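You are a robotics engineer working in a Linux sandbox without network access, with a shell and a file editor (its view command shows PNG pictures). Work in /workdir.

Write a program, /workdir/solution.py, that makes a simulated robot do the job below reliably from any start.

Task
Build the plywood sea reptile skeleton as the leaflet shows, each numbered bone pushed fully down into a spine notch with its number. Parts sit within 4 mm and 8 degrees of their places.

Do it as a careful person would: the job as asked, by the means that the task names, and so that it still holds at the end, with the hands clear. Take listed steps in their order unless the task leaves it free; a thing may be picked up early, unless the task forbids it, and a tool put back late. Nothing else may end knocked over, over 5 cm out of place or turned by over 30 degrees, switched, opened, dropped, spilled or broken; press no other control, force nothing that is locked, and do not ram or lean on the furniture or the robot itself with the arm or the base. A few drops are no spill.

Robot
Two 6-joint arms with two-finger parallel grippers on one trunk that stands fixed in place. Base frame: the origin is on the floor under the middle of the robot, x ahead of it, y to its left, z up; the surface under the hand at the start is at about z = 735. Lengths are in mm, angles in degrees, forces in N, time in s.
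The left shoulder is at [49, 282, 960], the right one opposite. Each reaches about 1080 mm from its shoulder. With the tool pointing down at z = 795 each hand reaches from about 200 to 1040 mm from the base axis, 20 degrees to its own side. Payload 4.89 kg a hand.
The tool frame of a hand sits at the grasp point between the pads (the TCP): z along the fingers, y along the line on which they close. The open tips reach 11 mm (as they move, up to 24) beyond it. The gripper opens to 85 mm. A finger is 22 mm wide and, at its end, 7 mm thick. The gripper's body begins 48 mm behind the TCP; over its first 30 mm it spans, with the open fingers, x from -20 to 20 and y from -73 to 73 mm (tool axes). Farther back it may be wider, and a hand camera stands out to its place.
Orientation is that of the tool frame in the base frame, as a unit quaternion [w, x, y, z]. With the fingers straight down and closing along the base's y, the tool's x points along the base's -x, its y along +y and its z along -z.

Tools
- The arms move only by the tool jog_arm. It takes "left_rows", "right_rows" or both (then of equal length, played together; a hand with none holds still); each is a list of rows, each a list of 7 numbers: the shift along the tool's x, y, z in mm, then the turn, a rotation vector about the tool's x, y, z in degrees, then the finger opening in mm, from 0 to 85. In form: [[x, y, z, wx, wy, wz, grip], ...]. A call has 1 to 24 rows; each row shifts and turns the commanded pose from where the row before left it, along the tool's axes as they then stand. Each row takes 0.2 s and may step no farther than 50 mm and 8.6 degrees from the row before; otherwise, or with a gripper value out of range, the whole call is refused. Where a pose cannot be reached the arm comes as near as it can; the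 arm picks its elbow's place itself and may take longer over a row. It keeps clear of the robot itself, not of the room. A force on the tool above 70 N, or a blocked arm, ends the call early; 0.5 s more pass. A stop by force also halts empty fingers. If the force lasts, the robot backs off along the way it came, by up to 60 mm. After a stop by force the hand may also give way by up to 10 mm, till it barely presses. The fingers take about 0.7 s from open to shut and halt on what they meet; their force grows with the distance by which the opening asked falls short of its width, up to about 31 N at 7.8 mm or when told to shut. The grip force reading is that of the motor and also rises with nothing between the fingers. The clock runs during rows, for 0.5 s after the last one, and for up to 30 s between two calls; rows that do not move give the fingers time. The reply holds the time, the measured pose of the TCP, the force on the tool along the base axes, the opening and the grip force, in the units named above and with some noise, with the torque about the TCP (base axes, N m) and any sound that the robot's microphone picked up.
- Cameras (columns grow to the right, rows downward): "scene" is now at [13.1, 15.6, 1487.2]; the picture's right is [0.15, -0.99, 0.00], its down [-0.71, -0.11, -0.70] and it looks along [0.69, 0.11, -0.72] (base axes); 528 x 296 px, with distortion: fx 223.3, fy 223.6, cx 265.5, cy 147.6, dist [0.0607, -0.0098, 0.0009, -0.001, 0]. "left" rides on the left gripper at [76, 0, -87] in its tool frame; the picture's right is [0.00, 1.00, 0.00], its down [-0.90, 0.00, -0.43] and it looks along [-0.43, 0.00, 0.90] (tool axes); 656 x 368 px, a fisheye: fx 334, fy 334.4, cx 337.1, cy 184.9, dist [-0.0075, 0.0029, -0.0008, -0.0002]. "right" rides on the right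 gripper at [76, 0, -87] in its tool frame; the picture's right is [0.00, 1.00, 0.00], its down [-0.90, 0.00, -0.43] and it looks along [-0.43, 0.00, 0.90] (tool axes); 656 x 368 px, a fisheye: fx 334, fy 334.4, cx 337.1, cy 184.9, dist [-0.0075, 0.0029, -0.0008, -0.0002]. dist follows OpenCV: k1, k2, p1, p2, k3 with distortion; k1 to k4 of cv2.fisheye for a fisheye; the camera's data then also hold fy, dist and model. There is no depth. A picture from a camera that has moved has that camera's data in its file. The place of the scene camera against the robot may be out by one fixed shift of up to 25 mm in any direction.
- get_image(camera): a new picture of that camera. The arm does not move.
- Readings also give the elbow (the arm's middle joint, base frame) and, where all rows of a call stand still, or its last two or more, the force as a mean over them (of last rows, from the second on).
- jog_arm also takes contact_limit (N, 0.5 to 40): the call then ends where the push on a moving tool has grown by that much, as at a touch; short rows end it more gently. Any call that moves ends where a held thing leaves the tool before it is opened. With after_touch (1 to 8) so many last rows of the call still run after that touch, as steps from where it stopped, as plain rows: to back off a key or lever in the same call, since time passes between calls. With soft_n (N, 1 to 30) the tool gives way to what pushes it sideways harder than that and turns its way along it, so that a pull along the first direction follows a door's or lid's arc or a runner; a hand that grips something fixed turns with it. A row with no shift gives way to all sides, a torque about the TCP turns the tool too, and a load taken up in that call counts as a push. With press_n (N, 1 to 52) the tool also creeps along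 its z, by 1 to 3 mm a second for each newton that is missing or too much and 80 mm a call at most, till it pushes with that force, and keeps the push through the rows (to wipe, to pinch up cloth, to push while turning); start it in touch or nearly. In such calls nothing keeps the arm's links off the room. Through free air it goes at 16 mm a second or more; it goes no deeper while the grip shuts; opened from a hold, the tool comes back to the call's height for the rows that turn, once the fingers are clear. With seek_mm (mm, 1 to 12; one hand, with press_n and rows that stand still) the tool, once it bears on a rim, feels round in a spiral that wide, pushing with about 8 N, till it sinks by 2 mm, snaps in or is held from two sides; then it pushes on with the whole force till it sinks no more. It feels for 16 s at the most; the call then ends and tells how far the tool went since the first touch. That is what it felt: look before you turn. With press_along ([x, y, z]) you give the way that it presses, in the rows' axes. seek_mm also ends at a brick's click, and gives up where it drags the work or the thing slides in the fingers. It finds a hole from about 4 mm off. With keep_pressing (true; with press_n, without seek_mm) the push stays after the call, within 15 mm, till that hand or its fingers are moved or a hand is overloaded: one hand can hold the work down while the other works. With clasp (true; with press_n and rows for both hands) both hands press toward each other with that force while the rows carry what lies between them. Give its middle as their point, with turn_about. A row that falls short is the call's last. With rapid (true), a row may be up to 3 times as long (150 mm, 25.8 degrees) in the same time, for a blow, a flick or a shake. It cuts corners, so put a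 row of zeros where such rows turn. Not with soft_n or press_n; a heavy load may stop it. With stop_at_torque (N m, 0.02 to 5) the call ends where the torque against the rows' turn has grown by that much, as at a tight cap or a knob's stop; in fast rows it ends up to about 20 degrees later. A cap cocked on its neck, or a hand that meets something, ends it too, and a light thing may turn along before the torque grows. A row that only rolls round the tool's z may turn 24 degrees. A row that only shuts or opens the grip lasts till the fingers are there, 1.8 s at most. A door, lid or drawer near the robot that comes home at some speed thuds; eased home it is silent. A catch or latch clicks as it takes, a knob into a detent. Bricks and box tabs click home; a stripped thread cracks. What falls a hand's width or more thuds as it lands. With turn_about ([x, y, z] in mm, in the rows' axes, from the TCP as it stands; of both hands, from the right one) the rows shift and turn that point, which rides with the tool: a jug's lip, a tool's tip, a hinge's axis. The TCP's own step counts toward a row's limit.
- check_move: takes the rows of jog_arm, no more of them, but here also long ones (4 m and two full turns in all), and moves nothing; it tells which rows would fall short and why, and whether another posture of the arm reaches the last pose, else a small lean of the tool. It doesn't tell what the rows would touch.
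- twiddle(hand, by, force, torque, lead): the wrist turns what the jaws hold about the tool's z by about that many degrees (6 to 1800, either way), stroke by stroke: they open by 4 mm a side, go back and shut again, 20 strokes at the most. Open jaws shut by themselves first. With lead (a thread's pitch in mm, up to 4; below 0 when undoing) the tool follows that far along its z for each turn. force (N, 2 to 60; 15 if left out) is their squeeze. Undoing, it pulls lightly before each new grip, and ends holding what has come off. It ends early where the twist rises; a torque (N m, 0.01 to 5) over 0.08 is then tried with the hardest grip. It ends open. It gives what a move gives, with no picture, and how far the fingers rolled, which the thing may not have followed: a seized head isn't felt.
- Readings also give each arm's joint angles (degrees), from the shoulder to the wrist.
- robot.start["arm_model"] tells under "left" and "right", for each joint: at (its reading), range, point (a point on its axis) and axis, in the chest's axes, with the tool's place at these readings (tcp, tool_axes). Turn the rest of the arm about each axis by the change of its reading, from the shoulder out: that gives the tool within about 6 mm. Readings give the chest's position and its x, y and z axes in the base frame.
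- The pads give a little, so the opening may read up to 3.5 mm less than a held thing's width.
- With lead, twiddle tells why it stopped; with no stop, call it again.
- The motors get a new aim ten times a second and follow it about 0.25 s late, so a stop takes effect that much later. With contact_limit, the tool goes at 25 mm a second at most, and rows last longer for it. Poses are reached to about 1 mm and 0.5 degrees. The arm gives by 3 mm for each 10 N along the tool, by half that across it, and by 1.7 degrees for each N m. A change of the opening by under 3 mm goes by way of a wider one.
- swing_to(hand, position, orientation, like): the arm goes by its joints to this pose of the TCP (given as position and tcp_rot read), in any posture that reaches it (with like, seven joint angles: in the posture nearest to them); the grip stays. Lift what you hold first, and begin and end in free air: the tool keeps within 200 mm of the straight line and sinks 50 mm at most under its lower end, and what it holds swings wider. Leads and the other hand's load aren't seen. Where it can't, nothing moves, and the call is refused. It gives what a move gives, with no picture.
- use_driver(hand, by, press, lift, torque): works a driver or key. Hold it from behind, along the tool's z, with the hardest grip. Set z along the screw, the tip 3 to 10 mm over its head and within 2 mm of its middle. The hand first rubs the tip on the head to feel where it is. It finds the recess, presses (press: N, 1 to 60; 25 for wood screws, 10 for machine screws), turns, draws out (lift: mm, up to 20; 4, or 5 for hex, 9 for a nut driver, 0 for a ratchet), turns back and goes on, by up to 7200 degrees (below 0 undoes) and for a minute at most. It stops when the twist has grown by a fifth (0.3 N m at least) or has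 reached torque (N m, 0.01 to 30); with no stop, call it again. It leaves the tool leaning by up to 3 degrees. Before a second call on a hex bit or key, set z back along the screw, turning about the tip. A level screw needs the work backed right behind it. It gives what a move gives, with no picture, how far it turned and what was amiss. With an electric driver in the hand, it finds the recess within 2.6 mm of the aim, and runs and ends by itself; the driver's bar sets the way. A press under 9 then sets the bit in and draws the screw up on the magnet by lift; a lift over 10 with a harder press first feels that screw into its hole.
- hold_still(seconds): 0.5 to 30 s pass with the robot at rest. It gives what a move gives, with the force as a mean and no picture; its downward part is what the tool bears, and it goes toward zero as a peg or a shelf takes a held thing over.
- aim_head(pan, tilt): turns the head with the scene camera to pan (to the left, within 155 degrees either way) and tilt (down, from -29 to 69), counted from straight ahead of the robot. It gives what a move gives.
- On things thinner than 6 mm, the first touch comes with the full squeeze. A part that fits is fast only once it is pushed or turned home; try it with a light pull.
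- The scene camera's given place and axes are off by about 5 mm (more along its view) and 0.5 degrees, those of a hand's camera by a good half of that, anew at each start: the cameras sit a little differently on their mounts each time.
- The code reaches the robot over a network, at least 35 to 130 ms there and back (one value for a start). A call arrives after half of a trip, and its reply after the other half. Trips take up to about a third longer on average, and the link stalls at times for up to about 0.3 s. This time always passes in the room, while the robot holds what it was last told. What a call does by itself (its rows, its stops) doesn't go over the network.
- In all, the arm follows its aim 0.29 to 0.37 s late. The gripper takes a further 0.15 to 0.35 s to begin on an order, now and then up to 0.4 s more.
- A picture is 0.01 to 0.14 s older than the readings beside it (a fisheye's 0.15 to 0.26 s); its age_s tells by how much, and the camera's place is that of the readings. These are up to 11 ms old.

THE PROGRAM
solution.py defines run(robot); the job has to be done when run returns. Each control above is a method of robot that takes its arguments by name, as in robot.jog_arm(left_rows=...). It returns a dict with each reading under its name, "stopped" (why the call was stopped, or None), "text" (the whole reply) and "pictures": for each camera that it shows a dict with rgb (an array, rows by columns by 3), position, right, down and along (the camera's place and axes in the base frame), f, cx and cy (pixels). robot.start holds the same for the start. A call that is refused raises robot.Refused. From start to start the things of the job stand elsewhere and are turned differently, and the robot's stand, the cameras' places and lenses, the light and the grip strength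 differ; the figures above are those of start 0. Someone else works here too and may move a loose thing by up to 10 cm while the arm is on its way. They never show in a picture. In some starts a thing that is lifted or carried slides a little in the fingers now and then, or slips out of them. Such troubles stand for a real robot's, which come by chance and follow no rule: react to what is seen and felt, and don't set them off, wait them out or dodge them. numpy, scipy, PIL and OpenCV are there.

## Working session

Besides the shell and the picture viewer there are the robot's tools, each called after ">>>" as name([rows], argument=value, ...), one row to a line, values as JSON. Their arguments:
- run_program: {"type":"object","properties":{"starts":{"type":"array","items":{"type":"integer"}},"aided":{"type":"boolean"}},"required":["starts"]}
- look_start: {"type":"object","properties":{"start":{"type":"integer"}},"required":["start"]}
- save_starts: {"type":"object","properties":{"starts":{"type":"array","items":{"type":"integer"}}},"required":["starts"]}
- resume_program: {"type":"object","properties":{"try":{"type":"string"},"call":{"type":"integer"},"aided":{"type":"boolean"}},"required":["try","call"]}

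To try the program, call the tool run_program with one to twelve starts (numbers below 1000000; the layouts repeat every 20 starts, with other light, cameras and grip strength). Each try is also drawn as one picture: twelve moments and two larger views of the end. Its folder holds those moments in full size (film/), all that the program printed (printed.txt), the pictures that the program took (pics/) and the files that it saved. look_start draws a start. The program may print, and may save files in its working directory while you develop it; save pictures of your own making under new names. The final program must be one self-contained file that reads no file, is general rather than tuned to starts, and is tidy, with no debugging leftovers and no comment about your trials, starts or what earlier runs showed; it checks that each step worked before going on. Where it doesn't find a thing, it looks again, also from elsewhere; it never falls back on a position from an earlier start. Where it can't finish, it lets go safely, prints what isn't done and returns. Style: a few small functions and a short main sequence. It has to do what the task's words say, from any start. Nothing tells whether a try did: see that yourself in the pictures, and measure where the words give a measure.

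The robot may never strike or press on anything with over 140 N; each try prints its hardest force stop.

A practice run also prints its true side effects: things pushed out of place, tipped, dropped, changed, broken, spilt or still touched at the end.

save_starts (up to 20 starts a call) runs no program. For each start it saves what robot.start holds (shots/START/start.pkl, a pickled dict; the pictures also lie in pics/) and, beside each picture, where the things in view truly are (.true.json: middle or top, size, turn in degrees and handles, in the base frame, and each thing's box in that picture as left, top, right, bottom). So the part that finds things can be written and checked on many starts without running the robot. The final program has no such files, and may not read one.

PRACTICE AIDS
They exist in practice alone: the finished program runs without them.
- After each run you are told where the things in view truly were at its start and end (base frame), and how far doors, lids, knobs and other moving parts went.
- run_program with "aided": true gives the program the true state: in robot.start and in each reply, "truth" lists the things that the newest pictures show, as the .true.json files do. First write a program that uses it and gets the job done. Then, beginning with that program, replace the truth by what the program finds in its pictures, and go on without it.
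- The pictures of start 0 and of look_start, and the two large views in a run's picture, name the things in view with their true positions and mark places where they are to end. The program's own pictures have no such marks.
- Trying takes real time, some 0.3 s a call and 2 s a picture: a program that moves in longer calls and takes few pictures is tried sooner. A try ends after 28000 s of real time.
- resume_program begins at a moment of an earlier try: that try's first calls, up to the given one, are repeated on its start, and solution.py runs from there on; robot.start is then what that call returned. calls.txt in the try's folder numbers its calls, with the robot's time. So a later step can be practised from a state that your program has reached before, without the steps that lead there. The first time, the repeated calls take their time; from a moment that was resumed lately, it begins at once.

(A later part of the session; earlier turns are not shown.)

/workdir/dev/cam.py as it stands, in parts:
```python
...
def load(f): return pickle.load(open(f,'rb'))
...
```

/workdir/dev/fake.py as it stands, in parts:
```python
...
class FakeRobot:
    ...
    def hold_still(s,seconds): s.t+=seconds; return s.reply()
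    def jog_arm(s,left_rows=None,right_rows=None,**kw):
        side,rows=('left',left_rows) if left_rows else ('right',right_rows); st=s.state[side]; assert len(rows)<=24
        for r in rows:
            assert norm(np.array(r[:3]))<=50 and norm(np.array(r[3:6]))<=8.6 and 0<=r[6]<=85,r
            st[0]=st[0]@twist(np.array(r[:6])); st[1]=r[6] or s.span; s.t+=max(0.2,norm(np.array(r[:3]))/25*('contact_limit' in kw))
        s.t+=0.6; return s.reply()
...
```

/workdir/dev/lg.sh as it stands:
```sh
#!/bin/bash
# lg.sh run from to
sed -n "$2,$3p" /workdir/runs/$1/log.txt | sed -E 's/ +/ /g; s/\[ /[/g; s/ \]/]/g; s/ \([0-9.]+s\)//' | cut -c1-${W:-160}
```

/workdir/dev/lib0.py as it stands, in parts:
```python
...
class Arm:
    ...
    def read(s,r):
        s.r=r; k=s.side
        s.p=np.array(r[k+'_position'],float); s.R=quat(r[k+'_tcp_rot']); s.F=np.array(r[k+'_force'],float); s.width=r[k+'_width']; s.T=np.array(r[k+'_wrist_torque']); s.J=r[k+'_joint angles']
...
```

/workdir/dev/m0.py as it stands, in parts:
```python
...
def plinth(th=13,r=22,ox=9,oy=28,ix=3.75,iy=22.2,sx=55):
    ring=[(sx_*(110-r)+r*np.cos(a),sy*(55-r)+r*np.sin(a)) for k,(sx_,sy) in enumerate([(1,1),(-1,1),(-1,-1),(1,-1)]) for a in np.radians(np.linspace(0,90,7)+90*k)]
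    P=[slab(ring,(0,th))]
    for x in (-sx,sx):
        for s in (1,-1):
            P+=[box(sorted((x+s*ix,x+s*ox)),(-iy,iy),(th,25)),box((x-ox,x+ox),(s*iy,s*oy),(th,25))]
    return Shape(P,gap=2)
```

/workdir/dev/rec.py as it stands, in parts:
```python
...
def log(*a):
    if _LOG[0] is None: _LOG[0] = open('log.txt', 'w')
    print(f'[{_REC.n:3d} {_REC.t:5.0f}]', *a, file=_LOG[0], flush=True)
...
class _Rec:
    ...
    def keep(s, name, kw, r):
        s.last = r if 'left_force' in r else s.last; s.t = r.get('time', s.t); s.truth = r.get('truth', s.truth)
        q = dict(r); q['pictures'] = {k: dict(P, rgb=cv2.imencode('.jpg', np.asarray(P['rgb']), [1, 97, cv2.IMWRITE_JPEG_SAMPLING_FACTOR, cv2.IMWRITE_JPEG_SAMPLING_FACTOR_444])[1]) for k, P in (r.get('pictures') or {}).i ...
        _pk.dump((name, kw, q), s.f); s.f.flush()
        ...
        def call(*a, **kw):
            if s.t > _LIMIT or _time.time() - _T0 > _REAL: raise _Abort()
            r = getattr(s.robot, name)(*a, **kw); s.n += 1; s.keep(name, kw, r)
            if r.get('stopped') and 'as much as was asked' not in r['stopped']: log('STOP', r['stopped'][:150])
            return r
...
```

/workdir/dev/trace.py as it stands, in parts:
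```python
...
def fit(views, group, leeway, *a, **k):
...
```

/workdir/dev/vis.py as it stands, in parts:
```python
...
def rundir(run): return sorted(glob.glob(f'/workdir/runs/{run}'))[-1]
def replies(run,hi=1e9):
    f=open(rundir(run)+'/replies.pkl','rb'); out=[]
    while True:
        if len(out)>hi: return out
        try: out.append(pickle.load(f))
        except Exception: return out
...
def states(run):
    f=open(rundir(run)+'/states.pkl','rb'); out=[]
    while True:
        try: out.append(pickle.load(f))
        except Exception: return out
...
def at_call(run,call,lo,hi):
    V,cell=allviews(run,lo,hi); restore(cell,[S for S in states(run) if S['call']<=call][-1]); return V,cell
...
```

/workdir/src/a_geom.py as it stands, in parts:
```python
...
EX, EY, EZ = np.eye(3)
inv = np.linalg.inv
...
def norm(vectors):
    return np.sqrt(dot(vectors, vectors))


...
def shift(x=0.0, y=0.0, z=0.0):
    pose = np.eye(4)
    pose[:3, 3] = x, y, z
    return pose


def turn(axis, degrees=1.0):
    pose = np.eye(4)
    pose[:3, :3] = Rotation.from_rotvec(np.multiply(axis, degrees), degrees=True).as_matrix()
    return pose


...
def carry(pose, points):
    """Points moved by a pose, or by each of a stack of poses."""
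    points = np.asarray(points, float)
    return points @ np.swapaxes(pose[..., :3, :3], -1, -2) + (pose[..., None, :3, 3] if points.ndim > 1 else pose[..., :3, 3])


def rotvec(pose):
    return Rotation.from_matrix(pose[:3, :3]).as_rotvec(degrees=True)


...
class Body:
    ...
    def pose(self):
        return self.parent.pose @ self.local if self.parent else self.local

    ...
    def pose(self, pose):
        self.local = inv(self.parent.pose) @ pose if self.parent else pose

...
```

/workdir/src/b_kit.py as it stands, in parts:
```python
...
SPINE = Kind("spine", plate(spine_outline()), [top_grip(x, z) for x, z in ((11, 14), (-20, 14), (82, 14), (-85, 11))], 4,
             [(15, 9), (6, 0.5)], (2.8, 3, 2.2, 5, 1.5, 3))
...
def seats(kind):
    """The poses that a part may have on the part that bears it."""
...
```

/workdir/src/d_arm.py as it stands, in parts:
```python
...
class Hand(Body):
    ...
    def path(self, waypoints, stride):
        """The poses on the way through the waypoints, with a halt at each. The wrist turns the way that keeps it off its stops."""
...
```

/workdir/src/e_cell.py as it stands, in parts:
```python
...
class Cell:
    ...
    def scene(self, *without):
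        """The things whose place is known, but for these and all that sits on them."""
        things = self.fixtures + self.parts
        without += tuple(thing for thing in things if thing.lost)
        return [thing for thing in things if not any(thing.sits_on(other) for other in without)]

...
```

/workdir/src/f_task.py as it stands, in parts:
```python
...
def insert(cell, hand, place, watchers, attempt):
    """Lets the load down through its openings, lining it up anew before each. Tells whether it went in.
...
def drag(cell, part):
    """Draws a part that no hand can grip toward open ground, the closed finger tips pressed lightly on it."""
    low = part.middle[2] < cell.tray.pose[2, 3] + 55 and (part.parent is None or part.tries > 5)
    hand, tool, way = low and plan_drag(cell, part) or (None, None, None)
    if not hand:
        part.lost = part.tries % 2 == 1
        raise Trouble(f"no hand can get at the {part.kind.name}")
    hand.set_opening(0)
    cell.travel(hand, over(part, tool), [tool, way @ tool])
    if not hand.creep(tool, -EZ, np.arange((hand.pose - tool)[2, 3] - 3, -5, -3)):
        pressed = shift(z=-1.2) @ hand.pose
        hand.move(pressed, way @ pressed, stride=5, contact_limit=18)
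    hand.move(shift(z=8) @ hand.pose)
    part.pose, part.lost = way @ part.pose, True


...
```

```bash
cd /workdir && echo "== 40"; dev/lg.sh 018_start40 793 804 | grep -v "fit " | cut -c1-220; echo "== 11"; dev/lg.sh 018_start11 623 639 | grep -v "fit " | cut -c1-200; dev/lg.sh 018_start11 335 361 | grep -v "fit " | cut -c1-200; sed -n '795,806p' runs/018_start40/calls.txt | cut -c1-250; cat dev/vis.py
```

```text
== 40
== 11
[758 1077] put on spine at [528.42 19.43 843.55 -0.05 -0.3 89.62]
[765 1089] creep True to 27.0: off [-0.63 -0.76 26.99] F [1.0, -0.6, -0.5]
[766 1090] creep True to 26.0: off [0.57 -0.56 26.09] F [-0.1, -0.1, 0.2]
[767 1091] creep True to 26.0: off [-0.33 0.24 26.19] F [-0.4, 0.0, -0.2]
[770 1094] creep True to 17.5: off [-0.43 0.34 17.39] F [-0.2, 0.4, -0.7]
[773 1095] insert True attempt 0 off [0.44 -0.1 17.45 -0.12 -0.36 0.38] watchers 2
[779 1100] put done
[779 1100] PLAN flipper pair #11 try 1 at [612.08 359.66 784.34 1.96 1.65 89.96]
[779 1100] plan left grip [0. 0. 38.5 127.28 127.28 0.] span 14.0 lean 2/0 out [0. 0. 28.] to spine [-90. 0. 22. -0. -0. -90.]
[787 1113] creep True to 0.0: off [1.02 0.2 0.97] F [-0.5, 0.3, -0.2]
[791 1117] picked width 14.7
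[791 1117] put on spine at [528.51 19.71 844.01 -0.04 -0.25 89.57]
[801 1139] creep True to 27.0: off [-0.38 -0.45 27.94] F [0.3, 0.8, -0.5]
[802 1140] creep True to 26.0: off [0.72 0.75 25.54] F [-0.3, -0.7, -0.1]
[803 1141] creep True to 26.0: off [-0.38 -0.05 25.74] F [0.6, 0.2, 0.9]
[806 1144] creep True to 17.5: off [-0.18 -0.05 17.74] F [0.2, -0.3, 0.2]
795 1232.1 s jog_arm
796 1233.1 s jog_arm
797 1234.1 s jog_arm
798 1235.1 s jog_arm
799 1236.0 s jog_arm
800 1237.0 s jog_arm
801 1237.9 s jog_arm
802 1239.1 s jog_arm
803 1243.3 s jog_arm
804 1244.2 s jog_arm
805 1245.8 s jog_arm
806 1247.5 s jog_arm
import sys,pickle,time,glob,json,os; sys.path.insert(0,'/workdir/dev')
from cam import save,bright,grid,load
for f_ in sorted(glob.glob('/workdir/src/*.py')): exec(compile(open(f_).read(),f_,'exec'))
np.set_printoptions(suppress=True,precision=2,linewidth=190)
def p6(M): return np.r_[M[:3, 3], rotvec(M)]
def rundir(run): return sorted(glob.glob(f'/workdir/runs/{run}'))[-1]
def replies(run,hi=1e9):
    f=open(rundir(run)+'/replies.pkl','rb'); out=[]
    while True:
        if len(out)>hi: return out
        try: out.append(pickle.load(f))
        except Exception: return out
def unpack(r): return dict(r,pictures={k:dict(P,rgb=cv2.imdecode(P['rgb'],1)) for k,P in r['pictures'].items()})
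class Fake:
    def __init__(s,start): s.start=s.last=start
    def get_image(s,camera): return s.r
def allviews(run,lo=0,hi=1e9):
    """{call number: view}, cell"""
    Rp=replies(run,hi); rb=Fake(Rp[0][2]); cell=Cell(rb); L,R=cell.hands; out={}
    for i,(n,kw,r) in enumerate(Rp):
        if i>hi: break
        if 'left_position' in r and i>lo-4: L.note(r); R.note(r)
        if n=='get_image' and kw['camera']!='scene' and i>=lo:
            rb.r=unpack(r); h=L if kw['camera']=='left' else R; v=h.picture(); v.side=h.side; v.truth=r.get('truth'); out[i]=v
    return out,cell
def nearest(v,e,reach):
    at,n=v.across(e); c,o=v.peaks(at,n,4); w=c*np.exp(-.5*(o/reach)**2); return o[np.arange(len(o)),w.argmax(1)],w.max(1),n
def overlay(v,bodies,scene=(),k=2,flip=True,crop=True,g=0.6,pad=15):
    im=cv2.resize(bright(v.rgb,g),None,fx=k,fy=k,interpolation=cv2.INTER_CUBIC); A=[]
    for b in bodies:
        e=v.visible_edges(b,list(scene)+list(bodies))
        if len(e)==0: continue
        o,w,n=nearest(v,e,1.0); at=(v.project(e[:,0])+0.5)*k-0.5; A.append(at)
        for p,ww in zip(at,w): cv2.circle(im,tuple(int(x) for x in np.round(p)),0 if k<3 else 1,(0,255,0) if ww>0.3 else (255,0,0),-1)
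    if crop and A:
        A=np.vstack(A); l=np.maximum(A.min(0)-pad*k,0).astype(int); h=(A.max(0)+pad*k).astype(int); im=im[l[1]:h[1],l[0]:h[0]]
    return im[::-1,::-1] if flip else im
def sheet(ims,out='/workdir/v/a.png',W=1600):
    rows=[];cur=[];w=0
    for im in ims:
        im=im[:,:W]
        if w+im.shape[1]>W and cur: rows.append(cur);cur=[];w=0
        cur.append(im);w+=im.shape[1]
    rows.append(cur); out_=[]
    for r in rows:
        H=max(i.shape[0] for i in r); x=np.hstack([np.pad(i,((0,H-i.shape[0]),(0,0),(0,0))) for i in r]); out_.append(np.pad(x,((0,0),(0,W-x.shape[1]),(0,0))))
    save(out,np.vstack(out_))
def rect(v,o,a,b,ar,br,res):
    u=np.arange(ar[0],ar[1],res); w=np.arange(br[0],br[1],res)
    X=np.asarray(o,float)+u[None,:,None]*np.asarray(a,float)+w[:,None,None]*np.asarray(b,float)
    m=v.project(X).astype(np.float32)
    return cv2.remap(v.rgb,m[...,0],m[...,1],cv2.INTER_CUBIC)
def hit(v,uv,z):
    from cam import rays
    P=dict(v.data); M=v.pose; P.update(position=M[:3,3],right=M[:3,0],down=M[:3,1],along=M[:3,2]); d=rays(P,uv)
    return M[:3,3]+d*((z-M[2,3])/d[...,2])[...,None]
def raw(v,k=1,g=0.7): return cv2.resize(bright(v.rgb,g),None,fx=k,fy=k,interpolation=cv2.INTER_CUBIC if k>1 else cv2.INTER_AREA)[::-1,::-1]
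def old_setup(run):
    V,cell=allviews(run,0,63); ks=sorted(V); it=iter(ks)
    cell.travel=lambda *a:None; cell.park=lambda *a:None; cell.aim=lambda *a:True; cell.look=lambda *h:[V[next(it)]]
    return V,cell
def old_state(run):
    V,cell=allviews(run,0,63); ks,T,Lf,ms=pickle.load(open(f'/workdir/dev/{run}.pkl','rb'))
    cell.tray.pose=T; cell.fixtures.append(cell.tray)
    for kind, x, y in RACK:
        cell.fixtures.append(Body(rails(kind), shift(x, y) @ ACROSS, cell.tray))
        cell.parts.append(Part(kind, shift(x, y, -kind.shape.low[2]) @ ACROSS, cell.tray))
    cell.fixtures.append(Body(LEAFLET,Lf))
    for h,m in zip(cell.hands,ms): h.mount[0]=m
    return [V[k] for k in ks],cell

def states(run):
    f=open(rundir(run)+'/states.pkl','rb'); out=[]
    while True:
        try: out.append(pickle.load(f))
        except Exception: return out
def restore(cell,S):
    cell.tray.pose=S['tray']; cell.leaflet.pose=S['leaflet']@shift(z=0 if S.get('v') else 9)
    for h,m in zip(cell.hands,S['mounts']): h.mount[0]=m
    for p,P in zip(cell.parts,S['parts']): p.parent=None; p.local=P[0]
    for p,(pose,par,lost,placed,tries) in zip(cell.parts,S['parts']):
        p.attach(cell.tray if par=='tray' else None if par is None else cell.parts[par]); p.lost,p.placed,p.tries=lost,placed,tries
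def at_call(run,call,lo,hi):
    V,cell=allviews(run,lo,hi); restore(cell,[S for S in states(run) if S['call']<=call][-1]); return V,cell
def zoom(v,pt,r=60,k=3,g=0.65):
    u=np.round(v.project(np.asarray(pt,float))).astype(int); im=np.pad(bright(v.rgb,g),((r,r),(r,r),(0,0))); u=np.clip(u,0,np.array(v.rgb.shape[1::-1]))
    return cv2.resize(im[u[1]:u[1]+2*r,u[0]:u[0]+2*r],None,fx=k,fy=k,interpolation=cv2.INTER_CUBIC)[::-1,::-1]
```

```bash
cd /workdir && cat > dev/lc.sh <<'E'
#!/bin/bash
# lc.sh run fromcall tocall  (log lines by call number)
sed -E 's/ +/ /g; s/\[ /[/g; s/ \]/]/g; s/ \([0-9.]+s\)//' /workdir/runs/$1/log.txt | awk -v a=$2 -v b=$3 '{c=substr($1,2)+0; if(c>=a&&c<=b) print}' | cut -c1-${W:-160}
E
chmod +x dev/lc.sh; echo "== 28"; dev/lc.sh 018_start28 233 310 | grep -E "PLAN|plan|TROUBLE|put|SET|regrip"; echo "== 32"; dev/lc.sh 018_start32 305 470 | grep -vE "creep True" | head -70
```

```text
== 28
[233 339] PLAN stand #1 try 3 at [822.78 156.99 745.98 89.18 13.8 14.71]
[233 339] regrip places 50 1
[233 339] plan right grip [-0.25 23.08 62.43 90.73 -90.73 52.38] span 22.5 lean 30/60 out [0. 0. 16.] to plinth [-55. 0. 13. 0. 0. 90.]
[246 375] put on plinth at [691.91 99.48 743.45 0.39 0.57 89.73]
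[246 375] TROUBLE in travel : the right hand finds no clear way
[246 375] SET DOWN stand
[246 375] put on tray at [904.75 100. 744.22 -0.02 0.08 -0.]
[262 392] put done
[281 416] PLAN stand #1 try 4 at [830.35 86.55 746. 90.02 -0.5 0.09]
[281 416] regrip places 50 1
[281 416] plan right grip [-0.25 23.08 50.83 90.73 90.73 -52.38] span 22.5 lean 30/60 out [0. 0. 16.] to plinth [55. 0. 13. 0. 0. 90.]
[294 439] put on plinth at [692.05 99.58 743.43 0.4 0.49 89.79]
== 32
[311 474] fit plinth v2 0.77 d[0. -0.08 0. -0.1 0.08 0.07] offseat [-0.61 -0.37 -0.84 -0.6 0.1 -0.22]
[311 474] fit spine v2 0.69 d[0.06 0.38 0.24 -0. 0.08 -0.02] slid [0.11 0.38 -0.04 -0. -0.25 -0.02]
[314 478] creep False to 8.0: off [-0.06 0.6 9.99] F [1.0, -0.1, 2.2]
[315 479] creep False to 0.5: off [0.14 -0.6 9.69] F [-1.0, -0.2, 1.1]
[316 480] creep False to 0.5: off [0.14 0.2 10.19] F [0.0, -0.4, 0.9]
[319 482] fit plinth v2 0.76 d[-0.03 -0.15 0.12 -0.04 -0.03 -0.02] offseat [-0.64 -0.52 -0.72 -0.63 0.07 -0.24]
[319 482] fit spine v2 0.70 d[0.06 0.3 -0.24 -0.12 0. -0.02] slid [0.18 0.3 -0.28 -0.12 -0.24 -0.03]
[319 482] insert False attempt 0 off [0.02 -0.19 9.83 -0.22 -0.07 0.07] watchers 2
[323 485] fit plinth v2 0.78 d[0. 0.01 0.03 -0.02 -0.01 -0.05] offseat [-0.63 -0.51 -0.69 -0.66 0.06 -0.3]
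[323 485] fit spine v2 0.70 d[0.13 0.4 0.35 0.06 -0.02 -0.02] slid [0.31 0.4 0.07 0.06 -0.26 -0.02]
[336 496] fit plinth v2 0.76 d[0.01 -0.11 0.06 -0.02 0.01 0.04] offseat [-0.62 -0.62 -0.63 -0.68 0.06 -0.26]
[336 496] fit spine v2 0.69 d[-0.04 0.3 -0.3 -0.18 0.03 -0.] slid [0.28 0.3 -0.23 -0.18 -0.24 -0.]
[338 499] creep False to 8.0: off [0.04 0.37 9.77] F [-0.3, -1.1, 0.5]
[339 500] creep False to 0.5: off [0.34 0.57 9.67] F [0.1, 0.1, 1.7]
[340 501] creep False to 0.5: off [0.44 -0.23 9.67] F [-0.4, 0.4, 0.7]
[343 502] fit plinth v2 0.77 d[0.02 0.02 -0.07 0.03 0.04 0.02] offseat [-0.6 -0.59 -0.7 -0.65 0.11 -0.23]
[343 502] fit spine v2 0.69 d[-0.13 0.29 -0.01 -0.14 -0.01 -0.04] slid [0.14 0.29 -0.24 -0.14 -0.24 -0.04]
[343 502] insert False attempt 1 off [-0.28 -0.47 9.72 0.06 0.09 -0.03] watchers 2
[347 505] fit plinth v2 0.77 d[-0.01 0.06 0.09 -0.02 -0.04 -0.03] offseat [-0.61 -0.53 -0.61 -0.67 0.06 -0.26]
[347 505] fit spine v2 0.70 d[0.25 0.36 -0.07 -0.04 -0.06 -0.02] slid [0.39 0.36 -0.32 -0.04 -0.31 -0.02]
[357 514] fit plinth v2 0.76 d[-0.02 -0.21 0.11 -0.05 0.01 -0.03] offseat [-0.63 -0.74 -0.5 -0.72 0.07 -0.29]
[357 514] fit spine v2 0.69 d[-0.03 0.22 0.38 -0.33 0.03 0.] slid [0.36 0.22 0.06 -0.33 -0.28 0.]
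[360 518] creep False to 8.0: off [0.07 -0.46 9.63] F [-0.6, 0.3, 1.7]
[361 519] creep False to 0.5: off [0.17 -0.26 9.63] F [0.5, 0.7, 1.1]
[362 520] creep False to 0.5: off [0.27 -0.16 9.63] F [0.8, -0.5, 0.8]
[365 521] fit plinth v2 0.76 d[0.03 -0.02 -0.06 0.02 0.05 0.04] offseat [-0.59 -0.75 -0.57 -0.7 0.12 -0.25]
[365 521] fit spine v2 0.68 d[0.03 0.28 0.04 -0.23 0.03 0.] slid [0.39 0.28 0.1 -0.23 -0.25 0.]
[365 521] insert False attempt 2 off [0.01 -0.27 9.73 0.1 0.09 -0.38] watchers 2
[369 524] fit plinth v2 0.76 d[0.06 0.1 -0.01 0.01 -0.02 -0.01] offseat [-0.53 -0.65 -0.57 -0.69 0.1 -0.26]
[369 524] fit spine v2 0.70 d[0.08 0.4 0.14 0.04 -0.02 -0.02] slid [0.47 0.4 0.24 0.04 -0.27 -0.02]
[381 534] fit plinth v2 0.77 d[-0.19 -0.02 -0.09 0.05 -0.03 -0.01] offseat [-0.72 -0.67 -0.66 -0.64 0.07 -0.27]
[381 534] fit spine v2 0.69 d[-0.45 0.3 -0.4 -0.12 0.06 -0.03] slid [0.03 0.3 -0.16 -0.12 -0.21 -0.03]
[383 537] creep False to 8.0: off [0.02 0.03 9.49] F [0.5, 0.8, 1.0]
[384 538] creep False to 0.5: off [0.32 -0.67 9.49] F [-0.9, -0.4, 1.1]
[385 540] creep False to 0.5: off [0.42 0.03 9.59] F [-0.1, -0.4, -0.4]
[388 541] fit plinth v2 0.77 d[0.04 -0.01 0.08 -0.02 0.03 0.03] offseat [-0.68 -0.68 -0.59 -0.67 0.09 -0.24]
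[388 541] fit spine v2 0.69 d[0.07 0.25 -0.01 -0.2 -0.01 -0.04] slid [0.09 0.25 -0.17 -0.2 -0.22 -0.05]
[388 541] insert False attempt 3 off [0.11 -0.37 9.55 -0.03 0.17 -0.04] watchers 2
[389 542] TROUBLE in put : the spine does not go in
[389 542] SET DOWN spine
[389 542] put on tray at [756.55 49.21 744.06 0.02 0.03 -0.14]
[394 549] fit spine v2 0.74 d[0.13 0.22 0.18 -0.32 -0.15 -0.] slid [0.22 0.22 0.01 -0.32 -0.38 -0.]
[399 554] creep False to -1.5: off [0.9 -0.17 0.26] F [-0.5, 0.3, 0.8]
[405 559] fit spine v2 0.75 d[0.31 -0.75 -0.37 -0.19 -0.45 -0.06]
[405 559] put done
[405 559] INSPECT
[424 582] fit plinth v6 0.76 d[0.02 0.64 -0.62 0.17 -0.05 -0.04] offseat [-0.66 -0.04 -1.22 -0.5 0.04 -0.28]
[424 582] fit stand v6 0.75 d[-0.37 -0.03 0.68 -0.44 -0.43 -0.29] offseat [-0.62 -0.17 0.94 -0.1 -0.51 -0.82]
[424 582] fit stand v6 0.77 d[0.11 -0.18 -0.13 -0.18 -0.44 -0.33] offseat [-0.11 0.12 0.91 -0.02 -0.53 -0.44]
[424 582] inspected; placed 3
[424 582] PLAN spine #3 try 2 at [682.45 107.86 743.76 0.24 -0.49 89.8]
[424 582] plan left grip [-20. 0. 38. 180. 0. 0.] span 4.0 lean 0/0 out [0. 0. 20.] to plinth [0. 0. 101. 0. 0. 180.]
[428 593] fit spine v1 0.80 d[-0.61 -0.05 0.29 0.37 0.62 -0.23]
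[436 601] fit spine v1 0.74 d[0.2 0.06 -0.72 0.21 -1.3 -0.09] slid [0.87 0.06 0.19 0.21 -1.64 -0.09]
[436 601] picked width 3.9
[436 601] put on plinth at [544.51 50.4 742.97 -0.37 0.47 -90.43]
[443 612] fit plinth v2 0.77 d[0.19 -0.33 0.67 0.03 -0.19 -0.11] offseat [-0.47 -0.37 -0.54 -0.46 -0.14 -0.39]
[443 612] fit spine v2 0.74 d[0.02 0.06 0.74 0.2 1.3 -0.05] slid [0.87 0.06 0.94 0.2 -0.34 -0.05]
[456 623] fit plinth v2 0.77 d[-0.02 -0.11 0.12 0.02 -0.03 -0.03] offseat [-0.49 -0.48 -0.42 -0.44 -0.17 -0.43]
[456 623] fit spine v2 0.73 d[0.06 0.11 -0.08 0.26 0.01 -0.06] slid [0.93 0.11 0.86 0.26 -0.33 -0.06]
[463 628] fit plinth v2 0.75 d[-0.06 -0.11 0.02 -0. -0.02 -0.01] offseat [-0.55 -0.59 -0.39 -0.44 -0.19 -0.44]
[463 628] fit spine v2 0.73 d[-0.2 0.07 0.17 0.21 0.04 -0.06] slid [0.73 0.07 1.03 0.21 -0.29 -0.06]
[463 628] insert True attempt 0 off [-0.43 -0.96 0.79 -0.22 -0.05 0.02] watchers 2
[469 634] fit plinth v2 0.77 d[-0.12 1.05 -1.08 0.34 0.33 0.32] offseat [-0.66 0.45 -1.48 -0.11 0.13 -0.12]
[469 634] fit spine v2 0.76 d[0.48 0.55 0.2 -0.3 0.15 -0.34] offseat [0.48 0.55 0.2 -0.3 0.15 -0.34]
[469 634] put done
[469 634] PLAN rib 5 #4 try 1 at [755.88 -230.8 795.97 0.04 0.01 89.86]
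[469 634] plan right grip [0. 0. 38.5 127.28 127.28 0.] span 14.0 lean 0/0 out [0. 0. 28.] to spine [22. 0. 26.2 0. 0. 90.]
```

```bash
cd /workdir && cat > /tmp/p.py <<'E'
import sys; sys.path.insert(0,'/workdir/dev')
from vis import *
for run,a,b in (('018_start40',795,804),('018_start11',625,639),('018_start11',350,361),('018_start55',525,531)):
    R=replies(run,b); print(run)
    for i in range(a,b+1):
        n,kw,r=R[i]; print(i,len(kw.get('left_rows',[])),kw.get('contact_limit'),r['left_position'],r['left_force'],(r['stopped'] or '')[:60])
E
./py /tmp/p.py
```

```text
018_start40
795 10 None [700.5, 33.5, 804.2] [-0.4, 0.5, 0.2] 
796 1 4 [700.7, 33.7, 801.1] [-0.2, 0.1, 0.3] 
797 1 4 [701.4, 34.0, 798.6] [-0.1, 0.2, 0.1] 
798 1 4 [700.3, 34.4, 794.9] [-0.4, -1.0, 0.1] 
799 1 4 [701.7, 33.7, 792.9] [-0.4, 0.8, -0.5] 
800 1 4 [701.7, 33.6, 788.8] [-0.3, 0.3, 0.0] 
801 1 4 [701.3, 33.7, 786.5] [0.3, 0.1, 0.0] 
802 1 4 [701.6, 33.6, 785.8] [0.0, -0.3, 0.2] stopped in row 1 (left hand): the force on the tool changed 
803 17 18 [766.8, 72.0, 784.9] [0.1, 0.8, -0.6] 
804 1 None [766.5, 71.8, 792.8] [-0.6, 0.1, 0.1] 
018_start11
625 10 None [602.5, 302.2, 829.4] [-0.2, 0.5, -0.1] 
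626 1 4 [602.5, 303.0, 826.8] [-0.7, -0.6, -0.4] 
627 1 4 [602.4, 302.9, 823.5] [0.8, -0.5, -0.6] 
628 1 4 [602.4, 303.4, 819.8] [-0.3, -0.5, 0.7] 
629 1 4 [601.8, 303.5, 818.0] [0.9, -0.1, -0.5] 
630 1 4 [601.6, 303.5, 814.4] [-0.2, 0.1, -0.5] 
631 1 4 [602.7, 303.5, 811.0] [0.3, 0.9, -0.2] 
632 1 4 [602.5, 303.2, 808.3] [0.7, 0.2, -0.5] 
633 1 4 [602.7, 303.4, 805.3] [0.0, -0.5, 0.1] 
634 1 4 [601.5, 303.4, 803.1] [0.8, -1.5, -0.1] 
635 1 4 [602.2, 303.5, 799.1] [-0.1, -0.6, -0.4] 
636 1 4 [602.0, 303.5, 797.0] [-1.4, -0.4, 1.9] 
637 1 4 [602.0, 303.4, 795.8] [-0.2, -1.0, 0.1] stopped in row 1 (left hand): the force on the tool changed 
638 17 18 [601.6, 228.0, 795.4] [-0.2, 0.4, -0.3] 
639 1 None [602.7, 227.9, 802.9] [-0.4, 1.1, -0.7] 
018_start11
350 1 4 [648.0, 25.5, 826.3] [0.2, 0.6, 0.8] 
351 1 4 [648.1, 25.5, 822.9] [0.5, 0.4, 0.2] 
352 1 4 [648.0, 25.4, 821.2] [0.3, 0.1, 0.4] 
353 1 4 [647.7, 25.2, 818.2] [-0.3, 0.1, 0.4] 
354 1 4 [648.0, 24.2, 814.1] [0.6, 0.0, -0.4] 
355 1 4 [647.4, 25.1, 811.2] [-0.5, -0.5, 0.2] 
356 1 4 [647.3, 24.9, 809.1] [-0.6, 0.3, -0.5] 
357 1 4 [648.1, 25.2, 805.4] [0.2, 0.0, -0.2] 
358 1 4 [648.3, 24.9, 803.5] [-0.1, 0.1, 1.9] 
359 1 4 [647.8, 24.9, 803.5] [-0.1, 0.1, 1.1] stopped in row 1 (left hand): the force on the tool changed 
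360 6 18 [667.1, 25.1, 802.9] [-0.1, 0.7, -0.3] 
361 1 None [667.0, 26.2, 810.4] [-0.8, 0.1, -0.1] 
018_start55
525 1 None [626.4, -11.0, 973.6] [-0.2, 0.2, 0.7] 
526 8 None [693.5, 58.4, 836.5] [0.8, 0.6, -0.3] 
527 1 4 [695.1, 56.4, 833.2] [-0.5, 0.0, 0.5] 
528 1 4 [694.9, 56.5, 830.5] [-0.2, 0.5, -0.2] 
529 1 4 [694.9, 56.4, 830.0] [0.5, -0.1, 1.0] stopped in row 1 (left hand): the force on the tool changed 
530 6 18 [696.3, 76.1, 829.1] [0.2, 0.0, -0.5] 
531 1 None [696.3, 77.0, 837.4] [0.5, 0.7, -0.4] 
```

```bash
cd /workdir && for s in 40 53 55 28 32 11 22; do echo "== $s"; tail -22 runs/018_start$s/log.txt | grep -E "fit (skull|tail|spine|plinth)" | sed -E 's/ +/ /g; s/.*fit //; s/d\[.*\] off/off/' | cut -c1-110; done; ls runs/018_start28 runs/018_start28/film; for r in runs/01[678]_start*; do echo "$r $(grep -A40 'PLAN spine' $r/log.txt | grep -m1 'fit plinth' | sed -E 's/ +/ /g; s/.*offseat//; s/\(.*//') $(grep -m1 'fit spine.*offseat' $r/log.txt | sed -E 's/ +/ /g; s/.*offseat//; s/\(.*//') $(grep -c 'insert False.*' <(sed -n '/PLAN spine/,/PLAN rib/p' $r/log.txt))"; done
```

```text
== 40
plinth v6 0.71 offseat [-0.43 0.88 -0.98 0.42 -0.12 -0.15] (0.8s)
spine v6 0.71 offseat [ 0.27 0.51 -0.16 -0.65 0.03 -0.31] (3.6s)
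tail bone v6 0.70 offseat [ 0.01 0.17 -0.01 0.6 0.06 -1.37] (0.4s)
tail bone v6 0.74 offseat [-0.13 -0.13 -0.02 -0.77 0.33 -1.97] (0.4s)
skull v6 0.78 offseat [-0.41 0.25 0.11 0.77 1.47 0.65] (0.6s)
== 53
plinth v6 0.69 offseat [ 0.17 -0.52 -1.37 -0.43 -0.11 0.04] (0.6s)
spine v6 0.67 offseat [-0.51 0.38 -0.45 -0.75 -0.22 0.08] (1.9s)
tail bone v6 0.64 offseat [-0.21 0.03 -0.26 0.73 0.32 -1.79] (0.2s)
tail bone v6 0.67 offseat [ 0. 0.11 -0.06 0.69 -0.2 -0.9 ] (0.2s)
skull v6 0.72 offseat [-0.73 0.09 -0.06 0.97 1.19 -0.34] (0.3s)
== 55
plinth v6 0.70 offseat [ 0.11 0.38 -0.37 -0.49 -0.02 0.2 ] (0.5s)
spine v6 0.70 offseat [ 0.06 0.35 -0.8 -0.68 -0.16 0.16] (1.9s)
tail bone v6 0.67 offseat [-0.04 0.01 0. 0.59 0.15 -1.89] (0.2s)
tail bone v6 0.75 offseat [-0.05 -0.04 0.08 -0.56 0.35 -1.54] (0.2s)
skull v6 0.76 offseat [-0.61 0.07 -0.2 0.86 0.78 0.06] (0.3s)
== 28
plinth v6 0.71 offseat [-0.53 0.7 -1.31 0.49 0.08 -0.2 ] (0.5s)
spine v6 0.71 offseat [ 0. -0.52 -0.47 0.81 -0.12 -0.21] (1.9s)
tail bone v6 0.75 offseat [-0.06 0.08 0.26 0.07 0.13 -0.09] (0.2s)
tail bone v6 0.80 offseat [-0.12 -0.11 0.39 -0.12 0.45 0.14] (0.2s)
skull v6 0.74 offseat [-0.92 -0.2 0.1 -0.33 3.75 0.22] (0.3s)
== 32
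plinth v6 0.72 offseat [-0.52 -0.22 -1.21 -0.38 0.08 -0.08] (1.1s)
spine v6 0.71 offseat [ 0.21 0.67 -0.46 -0.62 -0.1 -0.56] (13.5s)
tail bone v6 0.69 offseat [-0.02 0.26 -0.06 0.37 0.34 -1.16] (0.5s)
tail bone v6 0.73 offseat [-0.22 -0.27 -0.01 -0.67 0.46 -0.68] (0.3s)
skull v6 0.77 offseat [-0.87 0.2 0.07 0.34 1.57 0.1 ] (0.4s)
== 11
plinth v6 0.74 offseat [-0.25 0.8 -0.87 0.74 0.12 -0.11] (0.7s)
spine v6 0.74 offseat [-0.38 0.94 -0.95 -1.01 -0.26 -0.36] (12.3s)
tail bone v6 0.71 offseat [ 0.06 -0.01 0.04 0.32 0.07 -1.54] (0.5s)
tail bone v6 0.74 offseat [ 0.04 0.21 0.16 -0.6 -0.08 -0.43] (0.5s)
skull v6 0.77 offseat [-0.37 0.01 -0.23 0.63 1.44 0.37] (0.8s)
== 22
plinth v6 0.70 offseat [ 0.26 -0.3 -0.94 -0.57 0. -0.36] (0.5s)
spine v6 0.70 offseat [ 0.1 0.89 -0.37 -0.67 -0.14 -0.01] (2.3s)
tail bone v6 0.67 offseat [ 0.06 0.12 0.02 0.5 0.33 -1.49] (0.3s)
tail bone v6 0.71 offseat [-0.24 0.21 0.13 -0.57 0.03 -0.66] (0.2s)
skull v6 0.77 offseat [-0.83 0.32 -0.11 0.68 1.01 -0.1 ] (0.3s)
runs/018_start28:
calls.txt
film
film.png
log.txt
pics
printed.txt
replies.pkl
solution.py
states.pkl

runs/018_start28/film:
00_0s.png
01_36s.png
02_90s.png
03_134s.png
04_219s.png
05_357s.png
06_499s.png
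07_776s.png
08_906s.png
09_1080s.png
10_1329s.png
11_1522s.png
runs/016_start11  [-0.25 1.38 -1.22 0.46 -0.05 0.27]   [-0.36 0.87 -0.53 -1.19 -0.13 -0.15]  1
runs/016_start18  [ 0.32 0.47 -0.64 0.4 0.05 0.03]   [-0.51 0.48 -0.17 -0.9 0.04 -0.1 ]  0
runs/016_start22  [ 0.04 0.54 -1.2 0.42 -0.04 -0.12]   [-0.48 0.69 0.02 -0.54 -0.01 -0.1 ]  0
runs/016_start28  [ 0.7 -0.16 -2.13 0.04 -0.01 -0.5 ]   [-0.37 -1.1 1.03 -0.55 0.02 -0.11]  0
runs/016_start32  [-0.37 -0.69 -0.09 -0.58 -0.05 0.3 ]   [ 0.03 0.9 -0.36 -1.47 -0.06 -0.1 ]  0
runs/016_start39  [-0.28 1.27 -1.98 0.15 0.01 -0.12]   [0.15 0.66 1.51 0.45 0.13 0.11]  0
runs/016_start5  [ 0.08 1.23 -1.72 0.4 -0.05 0.05]   [-0.17 0.49 -0.1 -1.02 -0.13 0.09]  0
runs/017_start40  [-0.71 0.88 -1.21 0.15 -0.3 0.02]   [ 0.57 1.09 0.69 0.43 0.47 -0.38]  0
runs/017_start44  [-0.14 -0.79 -2.53 -0.14 -0.21 -0.24]   [0.35 0.59 0.55 0.3 0.15 0.12]  0
runs/017_start46  [-0.96 0.08 -0.28 0.39 0.07 0.03]   [-0.06 0.36 -0.31 -0.99 -0.1 -0.07]  0
runs/017_start48  [-0.31 -0.59 -2.05 -0.03 0.07 -0.3 ]   [-0.71 -1.15 1.22 -0.94 -0.03 0.16]  0
runs/017_start50  [-0.15 -0.55 -1.5 -0.08 -0.05 -0.3 ]   [-0.08 0.93 0.8 0.33 0.18 -0.16]  0
runs/017_start53  [-0.28 0.47 -0.78 -0.49 -0.04 -0.05]   [ 0.19 0.25 -0.21 -1.25 -0.09 -0.13]  0
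runs/017_start55  [-0.02 0.22 -0.83 -0.23 -0.07 -0.04]   [-0.57 0.88 0.59 -0.12 -0.01 0.24]  0
runs/018_start11  [-0.25 0.39 -1.06 0.57 -0.07 0.1 ]   [-0.39 0.82 0.23 0.96 -0.15 0.13]  0
runs/018_start22  [ 0.21 -0.91 -0.34 -0.78 -0.14 -0.58]   [ 0.42 1.18 0.76 0.39 0.28 -0.17]  0
runs/018_start28  [-0.49 0.83 -1.08 0.43 0.12 -0.23]   [ 0.06 -0.6 0.96 0.12 -0. -0.07]  0
runs/018_start32  [-0.62 -0.29 -0.84 -0.49 0.02 -0.3 ]   [ 0.48 0.55 0.2 -0.3 0.15 -0.34]  4
runs/018_start40  [-0.07 0.22 -1.58 0.11 0.02 -0.28]   [ 0.31 1.43 0.69 0.6 0.32 -0.11]  0
runs/018_start53  [ 0.47 -0.49 -0.93 -0.48 -0.04 0.04]   [-0.71 1.16 0.18 -0.39 -0.01 -0.05]  0
runs/018_start55  [ 0.21 0.62 -0.84 -0.35 0.09 0.14]   [-0.41 0.72 0.23 -0.4 0.04 0.12]  0
```

View /workdir/runs/018_start28/film.png

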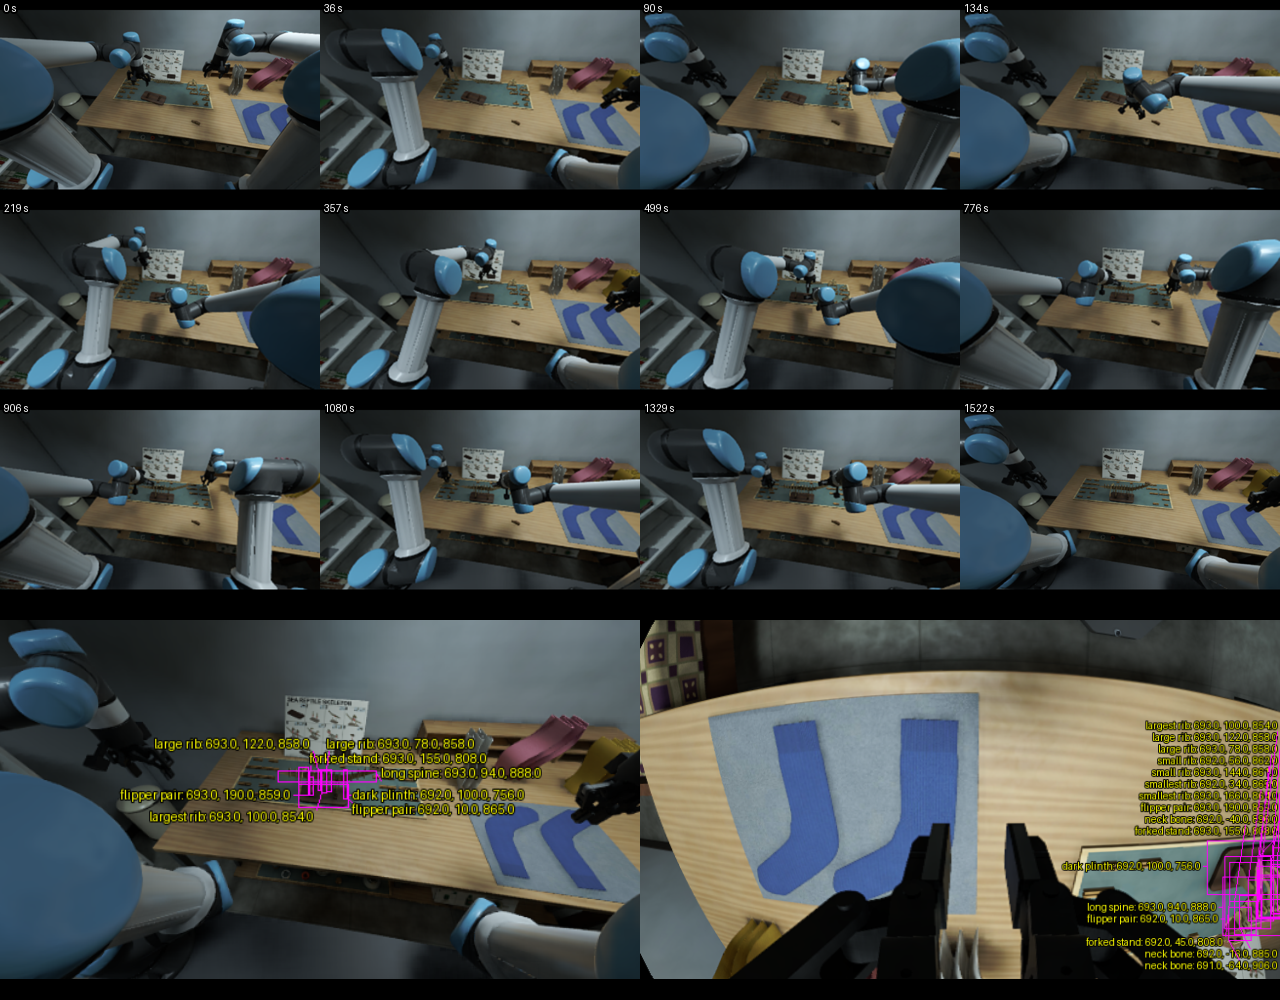

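```bash
cd /workdir && python3 -c "
import json,glob
d=json.load(open(sorted(glob.glob('shots/0/pics/*.true.json'))[0])); print(d.keys()); print({k for t in d['things'] for k in t})"
cat > dev/t55.py <<'E'
from vis import *
import re
for run in sys.argv[1:]:
    L=open(rundir(run)+'/log.txt').read().split('\n'); call=lambda l:int(l[1:].split()[0])
    ins=[i for i,l in enumerate(L) if 'insert True' in l and 'fit spine' in L[i-1] and 'slid' in L[i-1]][0]
    put=[i for i in range(ins) if 'put on plinth' in L[i]][-1]
    fits=[call(L[i]) for i in range(put,ins+4) if 'fit plinth' in L[i]]
    V,cell=at_call(run,fits[0],fits[0]-3,fits[-1]); P0=cell.plinth.pose; pl=cell.plinth; sp=cell.spine
    after=[V[k] for k in V if fits[-1]-2<k<=fits[-1]]
    seat=min(seats(SPINE),key=lambda s:norm(rotvec(inv(P0@s)@sp.pose)))
    S=[S for S in states(run) if S['call']>=fits[-1]][0]; final=S['parts'][3][0]
    out=[]
    for level in (1,0):
        pl.pose=P0
        if not level:
            loc=pl.local; m=carry(loc,pl.shape.middle); y=turn(EZ,np.degrees(np.arctan2(loc[1,0],loc[0,0]))); pl.local=shift(*m)@y@shift(*-pl.shape.middle)
        r=[]
        for c in fits[:-1]:
            vs=[V[k] for k in V if c-2<k<=c]
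            fit(vs,[pl],(1.5,1,1.5,0.7*level,1*level,0.5),cell.scene(sp))
            fl=min(seats(SPINE),key=lambda s:norm(rotvec(inv(pl.pose@s)@final)))
            r.append((pl.pose@fl)[:3,3]-final[:3,3])
        out+= [r[0],r[-1]]
    print(run,*out)
E
(./py dev/t55.py 017_start{40,44,46,48,50,53,55} > /tmp/a.txt 2>&1 &); ./py dev/t55.py 018_start{40,53,55,28,32,11,22}; sleep 3; cat /tmp/a.txt
```

```text
dict_keys(['time_s', 'things'])
{'tilt', 'size', 'yaw', 'box', 'foot_top_z', 'name', 'centre'}
018_start40 [ 1.25  0.17 -0.94] [ 1.14 -0.59 -0.39] [ 1.06  0.14 -0.96] [ 0.6   0.05 -0.71]
018_start53 [0.89 0.61 0.06] [1.01 0.58 0.01] [0.09 0.55 0.02] [0.13 0.6  0.02]
018_start55 [0.43 0.34 0.06] [ 0.52  0.49 -0.04] [-0.14  0.55  0.02] [-0.06  0.56 -0.03]
018_start28 [ 0.57 -0.28 -0.91] [ 0.6  -0.12 -0.98] [ 0.55 -0.46 -0.89] [ 0.54 -0.39 -0.98]
018_start32 [ 0.48 -0.61 -0.12] [0.1  0.01 0.87] [ 0.2  -0.25 -0.16] [-0.63 -0.34  0.86]
018_start11 [ 0.92  0.21 -0.26] [ 0.8   0.54 -0.27] [ 0.78  0.22 -0.46] [ 0.86  0.31 -0.41]
018_start22 [ 0.82 -0.05 -0.06] [ 1.08 -0.31 -0.6 ] [ 0.84 -0.17 -1.05] [ 0.8  -0.07 -0.93]
017_start40 [ 0.89 -0.62 -0.57] [ 1.11 -0.58 -0.87] [ 0.63  0.02 -0.6 ] [ 0.8   0.09 -0.82]
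017_start44 [ 0.71 -0.49 -0.9 ] [ 0.79 -0.72 -0.85] [ 0.89 -0.04 -0.8 ] [ 0.82 -0.11 -0.68]
017_start46 [0.24 0.12 0.38] [0.28 0.29 0.4 ] [-0.41  0.06  0.41] [-0.49  0.2   0.46]
017_start48 [ 1.22 -0.59 -1.32] [ 1.32 -0.5  -1.4 ] [ 1.27 -0.74 -1.33] [ 1.34 -0.73 -1.42]
017_start50 [ 0.9  -0.1  -0.98] [ 1.02 -0.11 -1.06] [ 1.04  0.02 -0.96] [ 1.13  0.04 -1.05]
017_start53 [ 0.19 -0.19  0.22] [ 0.28 -0.45  0.27] [-0.63 -0.33  0.12] [-0.75 -0.37  0.17]
017_start55 [ 1.    0.76 -0.7 ] [ 0.95  0.57 -0.52] [ 0.62  0.58 -0.73] [ 0.39  0.61 -0.54]
```

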